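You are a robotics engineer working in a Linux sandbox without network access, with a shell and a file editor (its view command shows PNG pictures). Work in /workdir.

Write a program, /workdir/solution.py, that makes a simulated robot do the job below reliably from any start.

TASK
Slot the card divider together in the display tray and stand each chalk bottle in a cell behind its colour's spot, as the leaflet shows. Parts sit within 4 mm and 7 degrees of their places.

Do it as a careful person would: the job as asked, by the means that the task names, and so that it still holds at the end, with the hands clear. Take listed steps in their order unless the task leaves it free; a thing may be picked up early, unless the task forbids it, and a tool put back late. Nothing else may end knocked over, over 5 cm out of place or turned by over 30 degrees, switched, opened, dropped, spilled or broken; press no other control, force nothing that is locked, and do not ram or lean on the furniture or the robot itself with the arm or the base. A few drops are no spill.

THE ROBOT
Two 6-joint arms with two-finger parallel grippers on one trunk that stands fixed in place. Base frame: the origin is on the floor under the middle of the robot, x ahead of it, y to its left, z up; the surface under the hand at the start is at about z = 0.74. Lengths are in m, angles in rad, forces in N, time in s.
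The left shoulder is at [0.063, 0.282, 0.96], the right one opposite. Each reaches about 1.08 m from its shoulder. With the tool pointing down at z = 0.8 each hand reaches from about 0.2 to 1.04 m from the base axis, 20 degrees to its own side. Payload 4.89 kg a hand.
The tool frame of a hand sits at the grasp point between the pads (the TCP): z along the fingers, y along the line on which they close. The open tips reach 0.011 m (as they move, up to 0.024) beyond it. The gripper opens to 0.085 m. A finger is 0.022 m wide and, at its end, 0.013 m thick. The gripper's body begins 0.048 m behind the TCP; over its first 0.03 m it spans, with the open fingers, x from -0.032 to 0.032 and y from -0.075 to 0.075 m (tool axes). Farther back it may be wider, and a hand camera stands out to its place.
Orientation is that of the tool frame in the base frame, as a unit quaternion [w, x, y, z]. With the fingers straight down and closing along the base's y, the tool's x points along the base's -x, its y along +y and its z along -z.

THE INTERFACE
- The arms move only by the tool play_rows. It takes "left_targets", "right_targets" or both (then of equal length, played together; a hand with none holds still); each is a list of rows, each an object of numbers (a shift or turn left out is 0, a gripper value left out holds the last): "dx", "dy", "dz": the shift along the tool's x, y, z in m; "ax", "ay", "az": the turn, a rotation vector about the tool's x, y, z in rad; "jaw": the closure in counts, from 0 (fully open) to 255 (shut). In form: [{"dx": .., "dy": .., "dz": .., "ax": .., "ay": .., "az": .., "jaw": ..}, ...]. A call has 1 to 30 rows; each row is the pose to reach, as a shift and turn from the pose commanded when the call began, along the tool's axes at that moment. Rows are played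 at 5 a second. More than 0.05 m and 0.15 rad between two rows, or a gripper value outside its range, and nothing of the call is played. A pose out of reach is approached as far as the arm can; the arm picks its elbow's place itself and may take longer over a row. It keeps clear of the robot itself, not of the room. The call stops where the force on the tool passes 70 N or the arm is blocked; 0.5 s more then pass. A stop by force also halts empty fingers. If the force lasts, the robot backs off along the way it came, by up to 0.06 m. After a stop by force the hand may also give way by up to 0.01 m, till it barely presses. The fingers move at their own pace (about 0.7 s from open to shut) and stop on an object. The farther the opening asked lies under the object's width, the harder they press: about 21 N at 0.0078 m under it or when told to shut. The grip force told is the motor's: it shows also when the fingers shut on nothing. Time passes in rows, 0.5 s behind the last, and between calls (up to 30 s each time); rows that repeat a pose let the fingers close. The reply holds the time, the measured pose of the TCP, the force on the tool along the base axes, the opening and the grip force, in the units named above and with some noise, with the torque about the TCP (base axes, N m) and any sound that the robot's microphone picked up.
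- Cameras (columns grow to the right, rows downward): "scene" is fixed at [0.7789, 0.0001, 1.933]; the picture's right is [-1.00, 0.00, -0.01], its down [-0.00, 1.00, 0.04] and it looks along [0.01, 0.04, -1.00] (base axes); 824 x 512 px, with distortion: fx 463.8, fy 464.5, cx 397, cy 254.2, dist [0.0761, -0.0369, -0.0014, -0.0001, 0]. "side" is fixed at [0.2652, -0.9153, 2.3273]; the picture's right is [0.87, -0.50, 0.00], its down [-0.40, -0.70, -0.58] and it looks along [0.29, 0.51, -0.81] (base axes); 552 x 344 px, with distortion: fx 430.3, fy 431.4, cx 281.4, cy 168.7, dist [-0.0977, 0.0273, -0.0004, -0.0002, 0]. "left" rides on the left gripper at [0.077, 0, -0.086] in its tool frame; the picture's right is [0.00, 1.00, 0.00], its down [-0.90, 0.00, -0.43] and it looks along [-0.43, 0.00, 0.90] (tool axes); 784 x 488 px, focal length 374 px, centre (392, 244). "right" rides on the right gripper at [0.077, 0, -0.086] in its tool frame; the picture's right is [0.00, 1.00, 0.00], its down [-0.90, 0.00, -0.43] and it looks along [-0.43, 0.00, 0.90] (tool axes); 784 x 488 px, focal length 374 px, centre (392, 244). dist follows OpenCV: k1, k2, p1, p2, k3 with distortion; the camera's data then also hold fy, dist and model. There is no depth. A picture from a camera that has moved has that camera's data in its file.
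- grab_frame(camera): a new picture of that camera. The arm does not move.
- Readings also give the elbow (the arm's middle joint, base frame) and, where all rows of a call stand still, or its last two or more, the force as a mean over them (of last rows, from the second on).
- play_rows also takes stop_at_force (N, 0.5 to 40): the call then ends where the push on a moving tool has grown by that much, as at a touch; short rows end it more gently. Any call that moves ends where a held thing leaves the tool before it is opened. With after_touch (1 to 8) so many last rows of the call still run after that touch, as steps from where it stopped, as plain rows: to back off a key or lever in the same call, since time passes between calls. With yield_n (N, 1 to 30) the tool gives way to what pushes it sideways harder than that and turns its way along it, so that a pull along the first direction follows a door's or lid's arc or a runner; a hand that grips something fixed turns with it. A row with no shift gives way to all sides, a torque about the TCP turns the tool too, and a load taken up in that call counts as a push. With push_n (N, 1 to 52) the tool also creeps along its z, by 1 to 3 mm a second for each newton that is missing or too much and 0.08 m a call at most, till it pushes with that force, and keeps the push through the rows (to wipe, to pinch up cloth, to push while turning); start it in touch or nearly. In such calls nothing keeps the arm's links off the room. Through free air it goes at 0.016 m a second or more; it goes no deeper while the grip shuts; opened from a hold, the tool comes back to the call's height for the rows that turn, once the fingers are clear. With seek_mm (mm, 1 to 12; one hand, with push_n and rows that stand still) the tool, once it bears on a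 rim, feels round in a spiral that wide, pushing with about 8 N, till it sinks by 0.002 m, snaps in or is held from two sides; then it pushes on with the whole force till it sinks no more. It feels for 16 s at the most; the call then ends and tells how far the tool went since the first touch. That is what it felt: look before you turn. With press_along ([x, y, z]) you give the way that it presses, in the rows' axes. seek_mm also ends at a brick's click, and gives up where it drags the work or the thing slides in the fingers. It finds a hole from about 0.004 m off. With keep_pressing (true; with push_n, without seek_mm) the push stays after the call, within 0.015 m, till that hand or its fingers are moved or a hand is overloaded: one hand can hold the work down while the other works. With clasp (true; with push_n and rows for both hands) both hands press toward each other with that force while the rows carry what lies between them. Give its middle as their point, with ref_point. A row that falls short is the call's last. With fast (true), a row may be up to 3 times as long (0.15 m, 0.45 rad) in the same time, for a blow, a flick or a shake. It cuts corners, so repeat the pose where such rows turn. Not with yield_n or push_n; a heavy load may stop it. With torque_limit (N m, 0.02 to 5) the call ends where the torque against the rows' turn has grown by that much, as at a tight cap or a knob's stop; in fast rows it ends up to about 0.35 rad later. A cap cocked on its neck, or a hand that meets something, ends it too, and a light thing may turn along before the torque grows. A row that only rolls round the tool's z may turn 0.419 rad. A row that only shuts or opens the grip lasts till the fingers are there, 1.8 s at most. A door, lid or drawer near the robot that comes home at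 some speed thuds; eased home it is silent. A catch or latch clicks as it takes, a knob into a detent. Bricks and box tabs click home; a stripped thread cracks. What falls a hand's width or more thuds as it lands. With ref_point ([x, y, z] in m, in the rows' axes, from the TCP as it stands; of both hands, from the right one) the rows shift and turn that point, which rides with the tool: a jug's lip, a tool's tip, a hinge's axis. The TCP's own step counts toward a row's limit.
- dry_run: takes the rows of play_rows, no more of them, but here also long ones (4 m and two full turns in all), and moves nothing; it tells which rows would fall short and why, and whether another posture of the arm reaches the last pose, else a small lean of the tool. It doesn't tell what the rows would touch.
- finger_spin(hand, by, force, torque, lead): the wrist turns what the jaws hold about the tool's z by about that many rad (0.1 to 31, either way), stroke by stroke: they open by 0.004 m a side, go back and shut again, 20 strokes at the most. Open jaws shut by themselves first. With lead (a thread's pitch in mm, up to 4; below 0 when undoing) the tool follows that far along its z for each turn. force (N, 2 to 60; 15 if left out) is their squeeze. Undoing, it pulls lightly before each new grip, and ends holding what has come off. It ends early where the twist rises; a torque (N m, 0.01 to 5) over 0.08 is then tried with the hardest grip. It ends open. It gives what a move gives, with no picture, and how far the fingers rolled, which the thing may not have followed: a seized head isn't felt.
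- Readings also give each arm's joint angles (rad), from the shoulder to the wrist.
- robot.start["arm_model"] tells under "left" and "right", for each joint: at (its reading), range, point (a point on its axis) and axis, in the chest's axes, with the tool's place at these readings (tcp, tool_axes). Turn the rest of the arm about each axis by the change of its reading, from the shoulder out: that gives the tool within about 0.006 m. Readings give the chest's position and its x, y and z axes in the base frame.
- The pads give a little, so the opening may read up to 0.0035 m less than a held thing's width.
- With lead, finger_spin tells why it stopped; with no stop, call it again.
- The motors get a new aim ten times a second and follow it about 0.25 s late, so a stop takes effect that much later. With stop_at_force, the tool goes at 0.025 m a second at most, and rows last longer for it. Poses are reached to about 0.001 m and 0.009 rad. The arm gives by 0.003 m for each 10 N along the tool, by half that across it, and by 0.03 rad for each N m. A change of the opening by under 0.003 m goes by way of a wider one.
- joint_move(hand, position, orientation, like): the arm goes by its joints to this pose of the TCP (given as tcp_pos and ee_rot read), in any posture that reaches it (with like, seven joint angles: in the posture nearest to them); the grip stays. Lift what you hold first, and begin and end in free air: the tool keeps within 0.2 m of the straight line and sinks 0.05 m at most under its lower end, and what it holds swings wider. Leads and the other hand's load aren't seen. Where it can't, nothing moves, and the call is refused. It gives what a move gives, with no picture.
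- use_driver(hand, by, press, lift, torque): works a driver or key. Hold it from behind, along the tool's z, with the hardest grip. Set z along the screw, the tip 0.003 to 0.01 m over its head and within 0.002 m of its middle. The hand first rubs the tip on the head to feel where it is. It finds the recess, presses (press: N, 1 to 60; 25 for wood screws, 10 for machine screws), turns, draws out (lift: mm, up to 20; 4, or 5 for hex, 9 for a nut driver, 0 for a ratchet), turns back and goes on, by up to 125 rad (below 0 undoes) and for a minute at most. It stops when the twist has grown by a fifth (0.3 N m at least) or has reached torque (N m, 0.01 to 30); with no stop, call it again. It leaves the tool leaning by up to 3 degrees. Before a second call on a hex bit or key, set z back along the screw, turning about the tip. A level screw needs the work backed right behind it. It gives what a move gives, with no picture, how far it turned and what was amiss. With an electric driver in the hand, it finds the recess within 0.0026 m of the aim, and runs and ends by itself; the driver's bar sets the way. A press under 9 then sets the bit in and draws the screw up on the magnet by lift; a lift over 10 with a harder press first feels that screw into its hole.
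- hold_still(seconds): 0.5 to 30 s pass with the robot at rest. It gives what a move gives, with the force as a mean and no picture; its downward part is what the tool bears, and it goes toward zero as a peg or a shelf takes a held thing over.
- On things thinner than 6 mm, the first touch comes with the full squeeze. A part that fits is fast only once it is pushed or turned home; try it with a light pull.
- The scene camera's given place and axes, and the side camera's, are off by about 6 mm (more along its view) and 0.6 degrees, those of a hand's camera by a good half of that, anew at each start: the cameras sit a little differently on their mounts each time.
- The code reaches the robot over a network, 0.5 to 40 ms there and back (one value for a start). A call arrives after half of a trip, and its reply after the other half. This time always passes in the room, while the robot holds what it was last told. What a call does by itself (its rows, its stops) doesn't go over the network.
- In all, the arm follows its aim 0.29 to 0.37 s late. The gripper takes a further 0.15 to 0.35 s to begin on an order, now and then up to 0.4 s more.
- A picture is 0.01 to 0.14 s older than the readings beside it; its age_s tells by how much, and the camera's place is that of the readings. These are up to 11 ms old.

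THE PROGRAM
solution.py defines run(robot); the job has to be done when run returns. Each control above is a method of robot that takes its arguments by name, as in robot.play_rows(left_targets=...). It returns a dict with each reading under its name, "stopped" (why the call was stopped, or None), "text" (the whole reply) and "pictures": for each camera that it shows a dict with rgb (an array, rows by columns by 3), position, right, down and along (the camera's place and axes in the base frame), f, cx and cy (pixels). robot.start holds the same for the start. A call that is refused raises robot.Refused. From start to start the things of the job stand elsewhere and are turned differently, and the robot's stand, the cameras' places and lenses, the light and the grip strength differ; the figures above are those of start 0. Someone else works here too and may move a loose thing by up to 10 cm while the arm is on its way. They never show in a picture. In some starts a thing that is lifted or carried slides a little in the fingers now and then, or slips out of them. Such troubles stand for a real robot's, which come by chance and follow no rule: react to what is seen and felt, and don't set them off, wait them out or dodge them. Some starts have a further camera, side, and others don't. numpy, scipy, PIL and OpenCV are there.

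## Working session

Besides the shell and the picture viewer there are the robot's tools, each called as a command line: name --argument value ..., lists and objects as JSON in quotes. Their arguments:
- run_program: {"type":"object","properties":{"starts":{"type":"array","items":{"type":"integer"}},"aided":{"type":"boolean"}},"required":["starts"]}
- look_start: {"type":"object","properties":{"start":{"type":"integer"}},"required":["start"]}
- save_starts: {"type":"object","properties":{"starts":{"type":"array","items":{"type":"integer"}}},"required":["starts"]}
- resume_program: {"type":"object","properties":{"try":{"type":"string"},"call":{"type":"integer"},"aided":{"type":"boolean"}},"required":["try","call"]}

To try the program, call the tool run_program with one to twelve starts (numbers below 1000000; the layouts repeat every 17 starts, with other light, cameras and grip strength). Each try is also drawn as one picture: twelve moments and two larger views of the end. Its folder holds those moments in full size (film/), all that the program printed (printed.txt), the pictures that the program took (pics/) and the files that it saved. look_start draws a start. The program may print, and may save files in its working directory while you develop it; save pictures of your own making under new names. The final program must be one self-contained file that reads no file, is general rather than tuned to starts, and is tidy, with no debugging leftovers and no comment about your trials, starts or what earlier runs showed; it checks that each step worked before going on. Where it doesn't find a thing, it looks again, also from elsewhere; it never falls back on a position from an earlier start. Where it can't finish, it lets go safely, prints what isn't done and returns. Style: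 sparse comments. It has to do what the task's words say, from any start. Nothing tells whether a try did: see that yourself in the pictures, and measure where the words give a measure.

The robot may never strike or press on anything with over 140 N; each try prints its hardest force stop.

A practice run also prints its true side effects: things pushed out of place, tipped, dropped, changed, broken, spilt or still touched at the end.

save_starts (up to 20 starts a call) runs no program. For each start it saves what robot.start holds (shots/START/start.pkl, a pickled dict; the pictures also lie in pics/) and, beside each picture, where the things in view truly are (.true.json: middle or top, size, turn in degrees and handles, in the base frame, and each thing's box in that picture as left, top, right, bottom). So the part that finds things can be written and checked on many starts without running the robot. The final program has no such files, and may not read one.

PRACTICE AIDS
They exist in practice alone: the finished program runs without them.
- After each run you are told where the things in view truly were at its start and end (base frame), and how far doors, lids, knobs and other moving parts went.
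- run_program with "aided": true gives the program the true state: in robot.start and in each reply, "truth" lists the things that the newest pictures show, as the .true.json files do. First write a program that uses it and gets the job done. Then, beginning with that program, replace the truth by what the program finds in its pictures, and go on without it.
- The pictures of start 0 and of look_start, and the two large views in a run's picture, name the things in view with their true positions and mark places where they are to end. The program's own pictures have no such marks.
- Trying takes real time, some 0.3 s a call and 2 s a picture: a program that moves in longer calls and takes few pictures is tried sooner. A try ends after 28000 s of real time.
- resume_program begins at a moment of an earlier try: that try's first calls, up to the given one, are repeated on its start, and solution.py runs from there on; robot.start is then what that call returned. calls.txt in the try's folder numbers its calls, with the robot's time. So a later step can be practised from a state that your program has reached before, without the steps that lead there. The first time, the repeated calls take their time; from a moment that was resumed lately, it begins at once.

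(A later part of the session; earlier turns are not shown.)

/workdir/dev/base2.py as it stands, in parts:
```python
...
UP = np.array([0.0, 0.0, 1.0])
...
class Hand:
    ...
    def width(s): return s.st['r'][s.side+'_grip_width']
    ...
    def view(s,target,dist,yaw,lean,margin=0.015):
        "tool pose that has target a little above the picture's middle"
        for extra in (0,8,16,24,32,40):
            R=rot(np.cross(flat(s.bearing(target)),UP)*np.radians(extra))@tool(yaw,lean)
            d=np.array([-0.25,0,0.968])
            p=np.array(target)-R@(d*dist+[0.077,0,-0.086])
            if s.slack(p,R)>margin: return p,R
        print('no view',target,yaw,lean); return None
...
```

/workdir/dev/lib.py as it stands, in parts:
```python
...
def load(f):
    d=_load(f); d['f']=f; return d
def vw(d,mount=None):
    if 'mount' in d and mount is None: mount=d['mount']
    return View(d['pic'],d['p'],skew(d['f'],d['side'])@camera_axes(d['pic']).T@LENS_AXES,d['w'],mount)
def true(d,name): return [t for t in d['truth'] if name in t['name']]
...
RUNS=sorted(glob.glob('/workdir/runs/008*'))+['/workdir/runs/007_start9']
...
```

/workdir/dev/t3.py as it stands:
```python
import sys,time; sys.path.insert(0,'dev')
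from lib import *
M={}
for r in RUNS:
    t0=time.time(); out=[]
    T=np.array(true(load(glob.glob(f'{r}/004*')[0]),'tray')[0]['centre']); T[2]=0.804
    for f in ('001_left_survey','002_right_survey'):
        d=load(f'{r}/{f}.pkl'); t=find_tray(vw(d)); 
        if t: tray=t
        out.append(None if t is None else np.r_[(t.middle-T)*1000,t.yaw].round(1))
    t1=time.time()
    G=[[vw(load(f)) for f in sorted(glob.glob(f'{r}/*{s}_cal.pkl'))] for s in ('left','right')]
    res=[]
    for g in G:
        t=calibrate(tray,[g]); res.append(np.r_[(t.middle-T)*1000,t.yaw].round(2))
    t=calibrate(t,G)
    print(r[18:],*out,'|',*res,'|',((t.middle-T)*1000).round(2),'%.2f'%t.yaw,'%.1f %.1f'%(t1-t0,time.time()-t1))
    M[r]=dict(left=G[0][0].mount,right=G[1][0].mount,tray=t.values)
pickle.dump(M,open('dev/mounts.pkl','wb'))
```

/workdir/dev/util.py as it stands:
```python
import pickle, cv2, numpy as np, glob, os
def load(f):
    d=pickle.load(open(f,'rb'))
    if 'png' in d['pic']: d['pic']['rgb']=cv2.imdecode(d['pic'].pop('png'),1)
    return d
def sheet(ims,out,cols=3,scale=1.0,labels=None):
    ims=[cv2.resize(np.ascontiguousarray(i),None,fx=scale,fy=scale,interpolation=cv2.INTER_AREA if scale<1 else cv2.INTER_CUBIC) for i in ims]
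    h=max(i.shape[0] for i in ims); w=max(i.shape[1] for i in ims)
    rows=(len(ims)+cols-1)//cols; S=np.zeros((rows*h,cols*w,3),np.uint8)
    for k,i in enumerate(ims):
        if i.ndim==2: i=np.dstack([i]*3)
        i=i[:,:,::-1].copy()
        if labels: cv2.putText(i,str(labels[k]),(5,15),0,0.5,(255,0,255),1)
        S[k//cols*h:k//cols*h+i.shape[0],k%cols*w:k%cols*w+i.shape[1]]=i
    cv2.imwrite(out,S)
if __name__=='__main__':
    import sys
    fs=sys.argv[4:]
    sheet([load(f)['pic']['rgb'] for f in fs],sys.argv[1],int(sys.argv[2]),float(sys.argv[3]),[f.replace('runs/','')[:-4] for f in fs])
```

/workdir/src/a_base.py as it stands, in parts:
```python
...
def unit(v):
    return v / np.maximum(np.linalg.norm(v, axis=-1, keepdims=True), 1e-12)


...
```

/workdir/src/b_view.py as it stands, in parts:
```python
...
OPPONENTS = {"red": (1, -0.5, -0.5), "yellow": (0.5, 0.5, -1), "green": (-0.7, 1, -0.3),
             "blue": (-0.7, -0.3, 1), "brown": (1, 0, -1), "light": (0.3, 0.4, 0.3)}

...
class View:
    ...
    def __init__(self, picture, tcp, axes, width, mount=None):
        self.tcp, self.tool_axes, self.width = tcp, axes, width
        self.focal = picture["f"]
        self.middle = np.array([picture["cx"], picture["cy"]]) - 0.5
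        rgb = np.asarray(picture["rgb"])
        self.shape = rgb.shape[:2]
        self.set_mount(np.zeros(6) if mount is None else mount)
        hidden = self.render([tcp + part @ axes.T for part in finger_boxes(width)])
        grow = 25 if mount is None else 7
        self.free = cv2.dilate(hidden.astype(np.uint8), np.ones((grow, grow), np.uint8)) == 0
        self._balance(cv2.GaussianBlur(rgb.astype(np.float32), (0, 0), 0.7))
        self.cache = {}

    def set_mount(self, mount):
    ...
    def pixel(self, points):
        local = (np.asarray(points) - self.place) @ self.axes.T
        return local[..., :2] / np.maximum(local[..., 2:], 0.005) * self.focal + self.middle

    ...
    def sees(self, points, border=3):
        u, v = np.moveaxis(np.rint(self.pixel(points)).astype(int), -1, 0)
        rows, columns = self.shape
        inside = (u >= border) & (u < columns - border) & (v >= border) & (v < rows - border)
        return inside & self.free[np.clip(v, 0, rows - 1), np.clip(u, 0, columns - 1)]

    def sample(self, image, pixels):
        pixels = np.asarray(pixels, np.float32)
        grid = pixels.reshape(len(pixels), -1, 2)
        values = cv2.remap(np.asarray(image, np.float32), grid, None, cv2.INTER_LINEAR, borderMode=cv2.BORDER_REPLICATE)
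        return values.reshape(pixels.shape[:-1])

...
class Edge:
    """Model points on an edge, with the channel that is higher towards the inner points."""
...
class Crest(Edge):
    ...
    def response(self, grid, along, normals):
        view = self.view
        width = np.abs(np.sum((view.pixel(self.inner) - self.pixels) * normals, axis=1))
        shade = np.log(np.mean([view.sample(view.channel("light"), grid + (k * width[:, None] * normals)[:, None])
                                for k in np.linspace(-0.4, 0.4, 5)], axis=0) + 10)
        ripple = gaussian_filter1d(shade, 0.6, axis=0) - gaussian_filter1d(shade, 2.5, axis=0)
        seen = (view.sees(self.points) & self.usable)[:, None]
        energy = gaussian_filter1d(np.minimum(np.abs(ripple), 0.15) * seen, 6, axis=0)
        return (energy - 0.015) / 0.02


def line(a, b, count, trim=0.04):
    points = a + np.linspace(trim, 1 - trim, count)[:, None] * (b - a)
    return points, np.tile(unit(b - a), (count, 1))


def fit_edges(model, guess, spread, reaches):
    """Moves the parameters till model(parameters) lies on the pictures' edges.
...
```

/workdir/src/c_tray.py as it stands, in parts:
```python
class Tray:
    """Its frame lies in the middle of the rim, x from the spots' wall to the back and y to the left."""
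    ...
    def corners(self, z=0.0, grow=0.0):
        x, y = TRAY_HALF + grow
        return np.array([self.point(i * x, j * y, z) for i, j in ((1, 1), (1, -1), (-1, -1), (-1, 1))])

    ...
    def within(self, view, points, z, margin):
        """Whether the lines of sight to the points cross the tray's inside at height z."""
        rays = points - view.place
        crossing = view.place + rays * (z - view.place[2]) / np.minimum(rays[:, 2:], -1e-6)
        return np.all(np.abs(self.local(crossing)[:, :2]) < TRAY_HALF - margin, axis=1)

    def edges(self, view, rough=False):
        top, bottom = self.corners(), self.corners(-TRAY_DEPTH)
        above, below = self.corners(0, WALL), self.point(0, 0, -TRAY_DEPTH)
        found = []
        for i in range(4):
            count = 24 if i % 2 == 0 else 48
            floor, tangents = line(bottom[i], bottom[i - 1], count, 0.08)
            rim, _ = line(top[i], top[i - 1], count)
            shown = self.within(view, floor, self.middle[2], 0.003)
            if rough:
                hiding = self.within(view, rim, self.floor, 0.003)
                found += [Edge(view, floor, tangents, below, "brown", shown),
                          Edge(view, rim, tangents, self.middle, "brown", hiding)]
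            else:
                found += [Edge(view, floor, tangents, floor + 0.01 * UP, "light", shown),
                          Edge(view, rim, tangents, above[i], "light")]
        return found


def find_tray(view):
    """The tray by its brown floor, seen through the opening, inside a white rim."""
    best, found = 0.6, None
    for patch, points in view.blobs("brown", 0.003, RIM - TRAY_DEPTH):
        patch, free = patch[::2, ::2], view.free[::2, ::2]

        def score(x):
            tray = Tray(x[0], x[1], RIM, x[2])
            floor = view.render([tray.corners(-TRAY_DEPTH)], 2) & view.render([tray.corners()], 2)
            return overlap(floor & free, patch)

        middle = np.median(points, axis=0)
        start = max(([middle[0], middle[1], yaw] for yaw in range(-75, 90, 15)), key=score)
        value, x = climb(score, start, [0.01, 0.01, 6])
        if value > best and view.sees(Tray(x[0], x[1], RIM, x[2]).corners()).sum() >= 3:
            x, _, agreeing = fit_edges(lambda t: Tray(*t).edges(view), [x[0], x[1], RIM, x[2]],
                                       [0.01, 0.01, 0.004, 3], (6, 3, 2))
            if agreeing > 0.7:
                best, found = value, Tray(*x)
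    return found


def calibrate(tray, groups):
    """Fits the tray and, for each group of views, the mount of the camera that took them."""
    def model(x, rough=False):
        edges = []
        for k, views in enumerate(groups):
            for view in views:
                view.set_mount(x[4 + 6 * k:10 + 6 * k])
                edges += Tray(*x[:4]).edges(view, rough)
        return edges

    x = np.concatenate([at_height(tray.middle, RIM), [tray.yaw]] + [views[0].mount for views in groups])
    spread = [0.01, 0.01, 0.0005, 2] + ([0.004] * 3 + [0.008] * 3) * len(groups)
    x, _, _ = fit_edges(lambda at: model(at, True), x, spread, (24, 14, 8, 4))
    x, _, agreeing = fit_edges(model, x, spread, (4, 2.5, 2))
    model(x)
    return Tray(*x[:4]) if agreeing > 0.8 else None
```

View /workdir/v/a.png

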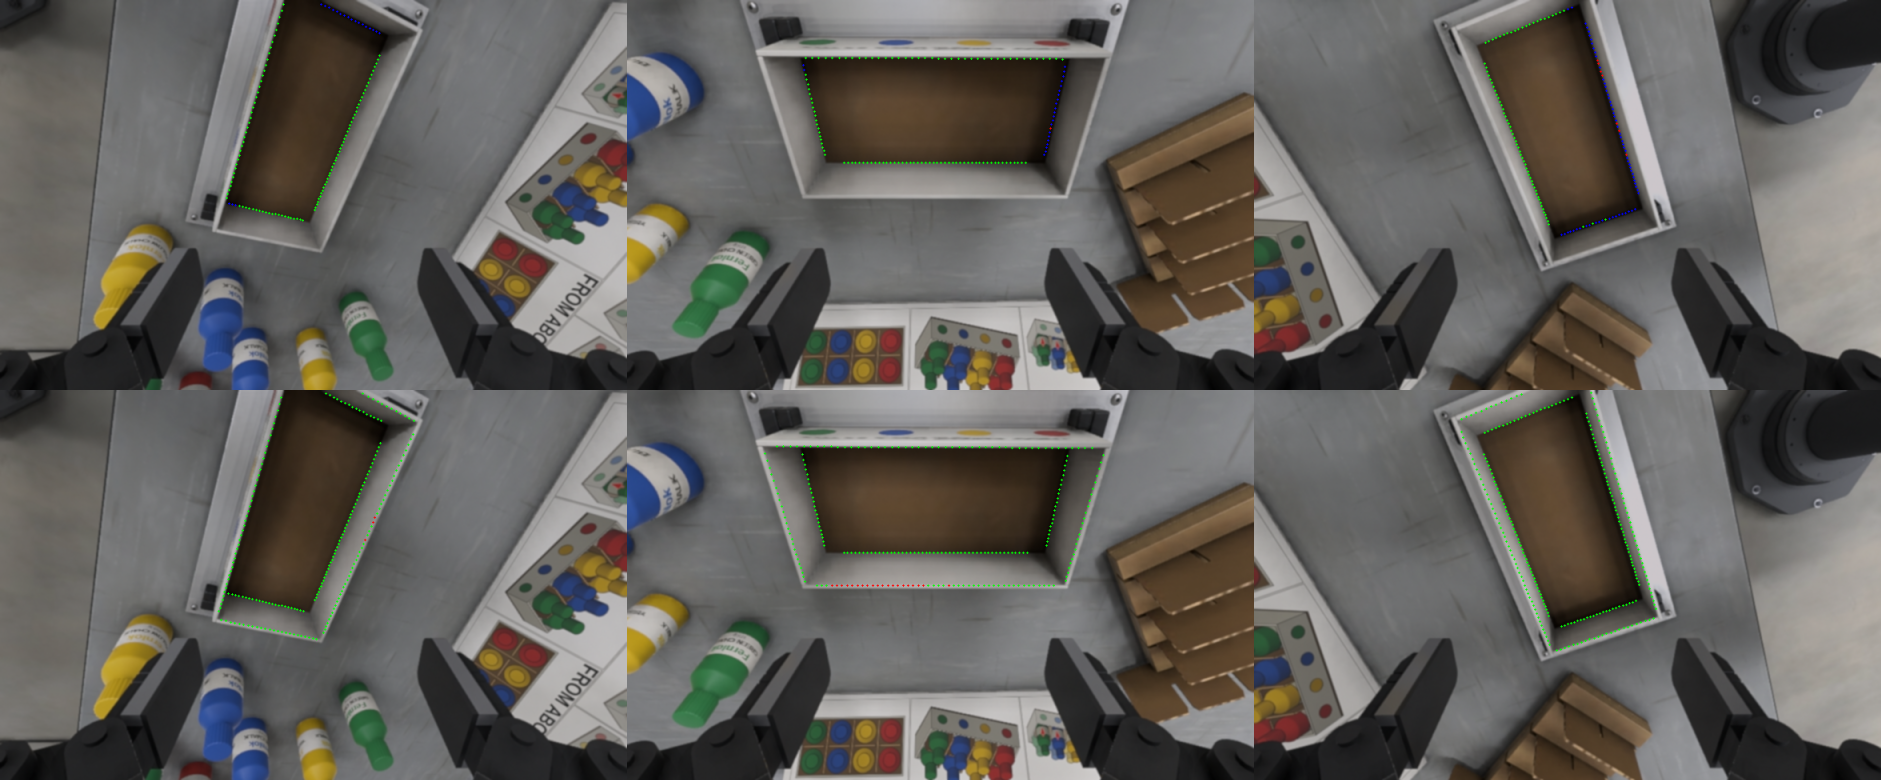

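```bash
cd /workdir; python3 - <<'EOF'
s=open('src/c_tray.py').read()
old=s[s.index('    def edges(self'):s.index('def find_tray')]
new='''    def edges(self, view, rough=False):
        """The floor's and the rim's edges; if rough, only those that bound the dark floor in the picture."""
        top, bottom, outer = self.corners(), self.corners(-TRAY_DEPTH), self.corners(0, WALL)
        found = []
        for i in range(4):
            count = 24 if i % 2 == 0 else 48
            floor, tangents = line(bottom[i], bottom[i - 1], count, 0.08)
            rim, _ = line(top[i], top[i - 1], count)
            channel = "shade" if rough else "light"
            found += [Edge(view, floor, tangents, floor + 0.01 * UP, channel, self.within(view, floor, RIM, 0.003)),
                      Edge(view, rim, tangents, outer[i], channel, self.within(view, rim, self.floor, 0.003) | (not rough))]
        return found


'''
s=s.replace(old,new).replace('0.0005, 2]','0.0002, 2]')
s=s.replace('''            x, _, agreeing = fit_edges(lambda t: Tray(*t).edges(view), [x[0], x[1], RIM, x[2]],
                                       [0.01, 0.01, 0.004, 3], (6, 3, 2))
''','''            spread = [0.01, 0.01, 0.004, 3]
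            x, _, _ = fit_edges(lambda t: Tray(*t).edges(view, True), [x[0], x[1], RIM, x[2]], spread, (10, 5))
            x, _, agreeing = fit_edges(lambda t: Tray(*t).edges(view), x, spread, (3, 2))
''')
open('src/c_tray.py','w').write(s)
s=open('src/b_view.py').read()
s=s.replace('''        self.cache = {}
''','''        light = self.rgb @ np.array([0.3, 0.4, 0.3], np.float32)
        self.cache = {"light": light, "shade": 40 * np.log(light + 10)}
''').replace(', "light": (0.3, 0.4, 0.3)}','}')
s=s.replace('''        shade = np.log(np.mean([view.sample(view.channel("light"), grid + (k * width[:, None] * normals)[:, None])
                                for k in np.linspace(-0.4, 0.4, 5)], axis=0) + 10)
''','''        shade = np.mean([view.sample(view.channel("shade"), grid + (k * width[:, None] * normals)[:, None])
                         for k in np.linspace(-0.4, 0.4, 5)], axis=0) / 40
''')
open('src/b_view.py','w').write(s)
EOF
python3 dev/t3.py && python3 dev/t5.py
```

```text
start1 None [ 5.9 -1.3 -4.9  0. ] | [-0.39 -0.21  0.19  0.09] [-0.3  -0.22  0.06  0.26] | [-0.34 -0.21  0.17] 0.15 0.6 3.5
start10 [ 4.8 -1.4 -5.2 -0. ] [ 6.7  2.3 -4.3  0.1] | [-0.12 -0.29  0.07 -0.06] [-0.05 -0.1  -0.03  0.14] | [-0.1  -0.2   0.14] 0.09 0.4 4.1
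start11 None [ 6.9 -0.1 -7.5  0.1] | [-0.1  -0.24 -0.1  -0.2 ] [-0.24 -0.29  0.08  0.12] | [-0.19 -0.25  0.1 ] -0.12 0.4 4.7
start12 None [ 1.2 -0.3 -8.8 -0.3] | [-0.07 -0.3  -0.12 -0.34] [-0.15 -0.14 -0.15 -0.15] | [-0.11 -0.19 -0.12] -0.37 0.3 4.1
start15 None [ 1.4 -2.9 -4.1  0. ] | [-0.21 -0.02 -0.15 -0.82] [-0.35 -0.28 -0.05 -0.07] | [-0.3  -0.18 -0.17] -0.42 0.4 4.0
start2 [-0.3 -5.3  0.2  0.3] [-3.5  5.4 -4.2 -0.4] | [-0.06 -0.09 -0.02 -0.26] [-0.15 -0.23  0.14 -0.08] | [-0.11 -0.17  0.09] -0.16 0.3 3.6
start3 None [-0.1  4.1 -2.9  0.3] | [-0.01 -0.04 -0.06  0.03] [-0.13 -0.1   0.07  0.39] | [-0.09 -0.08  0.08] 0.22 0.3 4.0
start4 None [ 0.9 -3.1 -3.7 -0. ] | [-0.04 -0.01  0.06 -0.12] [-0.11 -0.18  0.04 -0.16] | [-0.08 -0.13  0.04] -0.04 0.4 3.2
start5 None [ -1.1  -2.2 -12.1   0.3] | [-0.12  0.33 -0.08 -0.09] [-0.23  0.15 -0.13  0.25] | [-0.16  0.24 -0.14] 0.07 0.3 3.4
start6 [ 4.1 -0.6 -9.3 -0. ] [-0.3  1.5 -4.5 -0.1] | [-0.27 -0.2   0.01  0.55] [-0.19 -0.27  0.08  0.72] | [-0.24 -0.26  0.09] 0.76 0.3 3.2
start7 None [-3.7 -1.4  1.  -0.3] | [-0.14  0.25 -0.04 -0.1 ] [-0.31  0.35  0.24 -0.23] | [-0.21  0.31  0.14] -0.26 0.4 3.3
start8 None [-1.8  3.  -0.4 -0.1] | [-0.13  0.28  0.02  0.02] [-0.06  0.23 -0.03 -0.1 ] | [-0.08  0.24 -0.07] -0.00 0.3 3.5
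start9 [ 3.9 -2.   4.7  0.2] [ 4.9  1.1 -1.6  0.1] | [-0.13 -0.16 -0.08  0.16] [-0.12 -0.29  0.15  0.09] | [-0.11 -0.24 -0.  ] 0.11 0.4 3.8
start1 block (array([0.35, 0.28]), np.float64(0.0), np.float64(0.96)) 0.9
    0 0.96 0.97 [ 0.57 -0.68  0.   -0.38] [-0.15  0.23  0.38  0.14  0.01] [-0.16  0.54 -0.52  0.19 -0.07] 0.95 0.91 0
    1 0.98 0.98 [0.   1.54 0.   0.38] [ 0.14  0.04  1.23  0.37 -0.03] [-0.45  0.64 -0.48  0.42 -0.2 ] 1.0 0.94 0
start10 block (array([0.79, 0.32]), np.float64(1.4), np.float64(0.94)) 0.6
    0 0.96 0.97 [0.65 0.04 0.   0.62] [ 0.65 -0.39  0.85  0.47 -0.  ] [-0.1  -0.06 -0.07  0.31  0.44] 0.88 0.94 0
    1 0.98 0.98 [0.33 1.3  0.   0.25] [-0.12 -0.46  1.16  0.27  0.09] [-0.21 -0.02 -0.08  0.29  0.  ] 1.0 0.99 0
    2 0.97 0.99 [0.65 0.04 0.   0.25] [ 0.64 -0.45  1.17  0.36  0.04] [ 0.54 -0.2   0.51  0.31  0.27] 1.0 1.0 0
    3 0.97 0.99 [ 0.51 -0.76  0.    0.25] [ 0.2  -0.41  1.13  0.26  0.11] [ 0.25 -0.03  0.08  0.32  0.02] 1.0 1.0 0
start11 block (array([ 3.52, -0.77]), np.float64(-0.4), np.float64(0.94)) 0.5
    0 0.97 0.97 [ 0.44 -0.65  0.   -0.38] [ 0.32 -0.37  0.78 -0.43  0.15] [ 0.23 -0.14  0.27 -0.43  0.14] 0.95 0.98 0
    1 0.98 0.98 [ 0.9   0.98  0.   -0.38] [ 0.9  -0.18  0.92 -0.32  0.08] [ 0.87 -0.01  0.47 -0.33  0.11] 1.0 1.0 0
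    1 0.97 0.98 [ 4.2   0.23  0.   -0.38] [ 0.52 -0.65  0.82 -0.27 -0.15] [ 0.42 -0.51  0.47 -0.28 -0.2 ] 0.97 0.98 0
    2 0.98 0.99 [ 0.65  0.27  0.   -0.38] [ 0.92 -0.25  0.71 -0.39 -0.02] [ 0.96 -0.27  0.78 -0.37 -0.09] 1.0 1.0 0
    3 0.99 0.98 [ 0.68 -0.61  0.   -0.38] [ 0.71 -0.37  1.06 -0.48 -0.02] [ 0.84 -0.28  0.82 -0.38 -0.29] 1.0 1.0 0
start12 block (array([ 3.35, -0.56]), np.float64(-1.6), np.float64(0.92)) 0.6
    0 0.96 0.96 [ 0.57 -0.45  0.   -0.5 ] [ 0.54 -0.15  0.18 -0.69  0.02] [ 1.89 -1.45  2.95 -0.71  0.05] 0.93 0.87 0
    1 0.97 0.99 [ 0.2   0.54  0.   -0.88] [ 0.72 -0.65  0.71 -0.8  -0.13] [ 0.06 -1.31  2.64 -0.79 -0.14] 1.0 0.94 0
    1 0.96 0.97 [ 3.12  4.    0.   -0.5 ] None None None None 6
    2 0.98 0.99 [ 0.56 -0.73  0.   -0.12] [ 0.54 -0.39  0.87 -0.36 -0.11] [ 0.2  -0.83  2.18 -0.38 -0.07] 1.0 0.95 0
    3 0.98 0.98 [ 0.9  -0.61  0.   -0.38] [ 0.81 -0.58  0.9  -0.25 -0.05] [ 0.78 -0.75  1.39 -0.24 -0.01] 1.0 1.0 0
start15 block (array([ 1.41, -0.28]), np.float64(-1.0), np.float64(0.96)) 0.7
    0 0.96 0.95 [-0.17 -1.69  0.   -1.  ] [ 0.12 -0.79  0.14 -0.82 -0.02] [-1.08 -1.75  2.92 -0.71 -0.3 ] 0.95 0.85 0
    1 0.98 0.98 [ 0.06 -0.26  0.   -1.  ] [ 0.13 -0.73  1.31 -0.75 -0.1 ] [ 0.12 -0.93  1.91 -0.77 -0.11] 1.0 1.0 0
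    2 0.98 0.98 [ 0.78 -0.32  0.   -1.  ] [ 0.97 -0.47  1.08 -0.82 -0.1 ] [ 1.14 -0.52  1.19 -0.68 -0.45] 1.0 1.0 0
    3 0.98 0.97 [ 0.25 -1.38  0.   -0.62] [ 0.91 -0.77  0.9  -0.74 -0.08] [ 0.88 -0.84  1.12 -0.75 -0.03] 1.0 1.0 0
start2 block (array([ 2.18, -1.11]), np.float64(0.0), np.float64(0.93)) 0.6
    0 0.96 0.97 [ 1.72 -0.85  0.   -0.38] [ 0.83 -0.41  0.46 -0.15 -0.03] [ 1.11  0.1  -0.58 -0.15 -0.09] 0.96 0.92 0
    1 0.97 0.97 [-0.32  0.69  0.   -0.75] [-0.21 -0.39  0.73 -0.31  0.02] [-0.58  0.02 -0.46 -0.33  0.04] 1.0 0.95 0
    2 0.98 0.98 [ 0.13 -1.91  0.    0.  ] [ 0.17 -1.06  0.58 -0.29 -0.06] [-0.24 -0.51 -1.02 -0.24 -0.53] 1.0 0.94 0
    3 0.98 0.98 [ 0.07 -0.84  0.   -0.38] [ 0.59 -0.62  0.59 -0.35 -0.02] [ 0.55 -0.37 -0.1  -0.32 -0.08] 1.0 1.0 0
start3 block (array([0.91, 1.69]), np.float64(1.0), np.float64(0.94)) 0.8
    0 0.95 0.96 [ 0.52 -1.32  0.    0.25] [ 0.06 -0.83  0.79  0.58  0.01] [-0.02 -0.62  0.11  0.55  0.06] 0.96 0.96 0
    1 0.97 0.98 [1.4  0.77 0.   0.62] [ 1.    0.1   1.18  0.41 -0.04] [0.86 0.17 1.   0.32 0.24] 1.0 1.0 0
    2 0.98 0.98 [ 0.67 -1.24  0.    0.25] [ 0.25 -0.76  1.07  0.34 -0.01] [ 0.48 -0.58  0.55  0.53 -0.59] 1.0 1.0 0
    3 0.98 0.98 [ 0.66 -1.01  0.    0.25] [ 0.54 -0.19  1.15  0.39 -0.05] [ 0.62  0.1   0.35  0.41 -0.06] 1.0 1.0 0
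start4 block (array([ 1.76, -0.64]), np.float64(-0.2), np.float64(0.96)) 0.6
    0 0.96 0.97 [ 0.27 -0.56  0.    0.5 ] [ 0.1  -0.33  0.74 -0.06 -0.12] [ 0.04 -0.21  0.38 -0.04 -0.15] 0.96 0.96 0
    1 0.98 0.99 [1.28 0.28 0.   0.12] [ 0.95 -0.37  0.84 -0.17 -0.09] [ 1.06 -0.02 -0.22 -0.09 -0.41] 1.0 1.0 0
    2 0.97 0.98 [ 0.33 -0.11  0.    0.12] [ 0.26 -0.07  0.78 -0.1  -0.09] [ 0.32  0.14  0.17 -0.08 -0.17] 1.0 1.0 0
    3 0.97 0.98 [ 1.02 -1.38  0.   -0.25] [ 0.8  -1.09  0.91 -0.1  -0.14] [ 0.93 -0.74 -0.09  0.1  -0.71] 1.0 1.0 0
start5 block (array([ 1.19, -0.31]), np.float64(-1.1), np.float64(0.95)) 0.6
    0 0.96 0.97 [0.29 0.62 0.   0.  ] [0.21 0.07 0.6  0.01 0.04] [ 0.07  0.53 -0.26  0.01  0.04] 0.93 0.95 0
    1 0.97 0.97 [-0.12  0.61  0.    0.62] [-0.23 -0.16  0.83  0.61 -0.06] [-0.99  0.52 -1.14  0.56  0.13] 1.0 0.94 0
    2 0.98 0.97 [ 0.35 -2.68  0.    0.62] [0.12 1.69 1.78 0.51 0.08] [-0.65  2.31  0.07  0.53  0.06] 0.97 0.94 4
    3 0.98 0.98 [ 0.52 -0.52  0.   -0.12] [0.27 0.02 0.85 0.16 0.09] [-0.17  0.48 -0.5   0.16  0.06] 1.0 0.94 0
start6 block (array([-0.54,  3.14]), np.float64(1.6), np.float64(0.94)) 0.6
    0 0.97 0.97 [ 0.11 -0.22  0.    0.88] [-0.01 -0.49  1.    0.75  0.04] [-3.35  1.5  -4.45  0.72  0.04] 0.9 0.87 0
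    1 0.98 0.98 [0.38 0.23 0.   0.5 ] [ 0.07 -0.09  1.23  0.59  0.08] [-1.15  1.13 -2.    0.59  0.14] 1.0 0.94 0
start7 block (array([ 0.75, -2.64]), np.float64(0.0), np.float64(0.95)) 0.6
    0 0.97 0.97 [ 0.5 -0.7  0.   0. ] [ 0.63 -0.08  1.35 -0.06  0.01] [ 0.53 -0.18  1.68 -0.09  0.07] 0.95 0.88 0
    1 0.98 0.99 [-0.27  0.48  0.    0.  ] [-0.2  -0.38  1.26 -0.05  0.01] [-0.34 -0.07  0.52 -0.15  0.33] 1.0 1.0 0
    2 0.97 0.98 [-0.07 -0.33  0.    0.  ] [-0.26 -0.03  1.38  0.02 -0.1 ] [-0.33 -0.06  1.46 -0.04  0.07] 1.0 1.0 0
    3 0.97 0.98 [ 0.16 -0.53  0.    0.38] [ 0.39 -0.6   1.28 -0.15  0.02] [ 0.45 -0.55  1.16 -0.11 -0.1 ] 1.0 1.0 0
start8 block (array([ 2.78, -1.5 ]), np.float64(-0.2), np.float64(0.94)) 0.5
    0 0.97 0.96 [ 0.85 -0.1   0.   -0.25] [ 0.23  0.03  1.17 -0.    0.12] [ 1.1  -0.64  2.39  0.08 -0.07] 0.96 0.96 0
    1 0.98 0.98 [ 0.62  1.13  0.   -0.25] [ 0.86 -0.04  0.86 -0.02 -0.04] [ 1.03 -0.14  1.21  0.1  -0.29] 1.0 0.95 0
start9 block (array([2.18, 4.33]), np.float64(1.1), np.float64(0.95)) 0.6
    0 0.96 0.95 [ 0.84 -0.11  0.    0.38] [ 0.77  0.09  0.53  0.66 -0.03] [ 0.76  0.09  0.53  0.66 -0.02] 0.94 0.97 0
    1 0.96 0.97 [ 0.99 -1.32  0.   -0.25] [ 0.25  1.32  1.58 -0.35 -0.02] [ 0.3   1.72  0.61 -0.4   0.09] 0.97 0.94 4
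    2 0.97 0.98 [ 0.3  -0.42  0.   -0.25] [-0.25  0.05  1.12 -0.27 -0.02] [-0.04  0.08  1.1  -0.11 -0.39] 1.0 1.0 0
    3 0.98 0.98 [ 0.42 -1.17  0.    0.12] [ 0.31 -0.38  1.08  0.09 -0.14] [ 0.29 -0.33  1.    0.06 -0.07] 1.0 0.99 0
[ 0.21 -0.1   0.47 -0.04 -0.07] [0.82 0.74 1.26 0.41 0.23]
```

```bash
cd /workdir; cat > dev/t6.py <<'EOF'
import sys,time; sys.path.insert(0,'dev')
from lib import *
M=pickle.load(open('dev/mounts.pkl','rb')); ims=[]
r=RUNS[5]; m=M[r]['right']
out=[]
for n in ('038','039','040','042','044'):
    d=load(glob.glob(f'{r}/{n}*')[0]); v=vw(d,m)
    for t in true(d,'bottle'):
        c=np.array(t['centre']); c[2]=0.74
        if not v.sees(np.array([c,c+UP*0.111])).all(): continue
        ray=c+UP*0.07-v.place; ang=np.degrees(np.arccos(-unit(ray)[2])); dist=np.linalg.norm(ray)
        if dist>0.3: continue
        side=unit(np.cross(ray,UP))
        S,Z=np.meshgrid(np.arange(-0.03,0.03,0.0002),np.arange(0.13,-0.02,-0.0002))
        P=c+S[...,None]*side+Z[...,None]*UP; px=v.pixel(P).astype(np.float32)
        im=np.clip(cv2.remap(v.rgb,px,None,cv2.INTER_CUBIC),0,255).astype(np.uint8)
        for z in np.arange(0,0.13,0.01): y=int(round((0.13-z)/0.0002)); im[y,::4]=255; cv2.putText(im,'%d'%round(z*1000),(0,y),0,0.4,(255,255,0),1)
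        for s in (-0.0225,-0.0135,0.0135,0.0225): im[::4,int(round((s+0.03)/0.0002))]=255
        out.append((ang,im))
out.sort(key=lambda a:-a[0]); sheet([o[1] for o in out[:5]],'v/a.png',5,1,[round(o[0]) for o in out[:5]])
EOF
python3 dev/t6.py; r=runs/008_start2; python3 dev/util.py v/b.png 3 0.7 $r/038* $r/041* $r/044* $r/053* runs/008_start7/*lost* $(ls $r/*final*)
```

```text
(no output)
```

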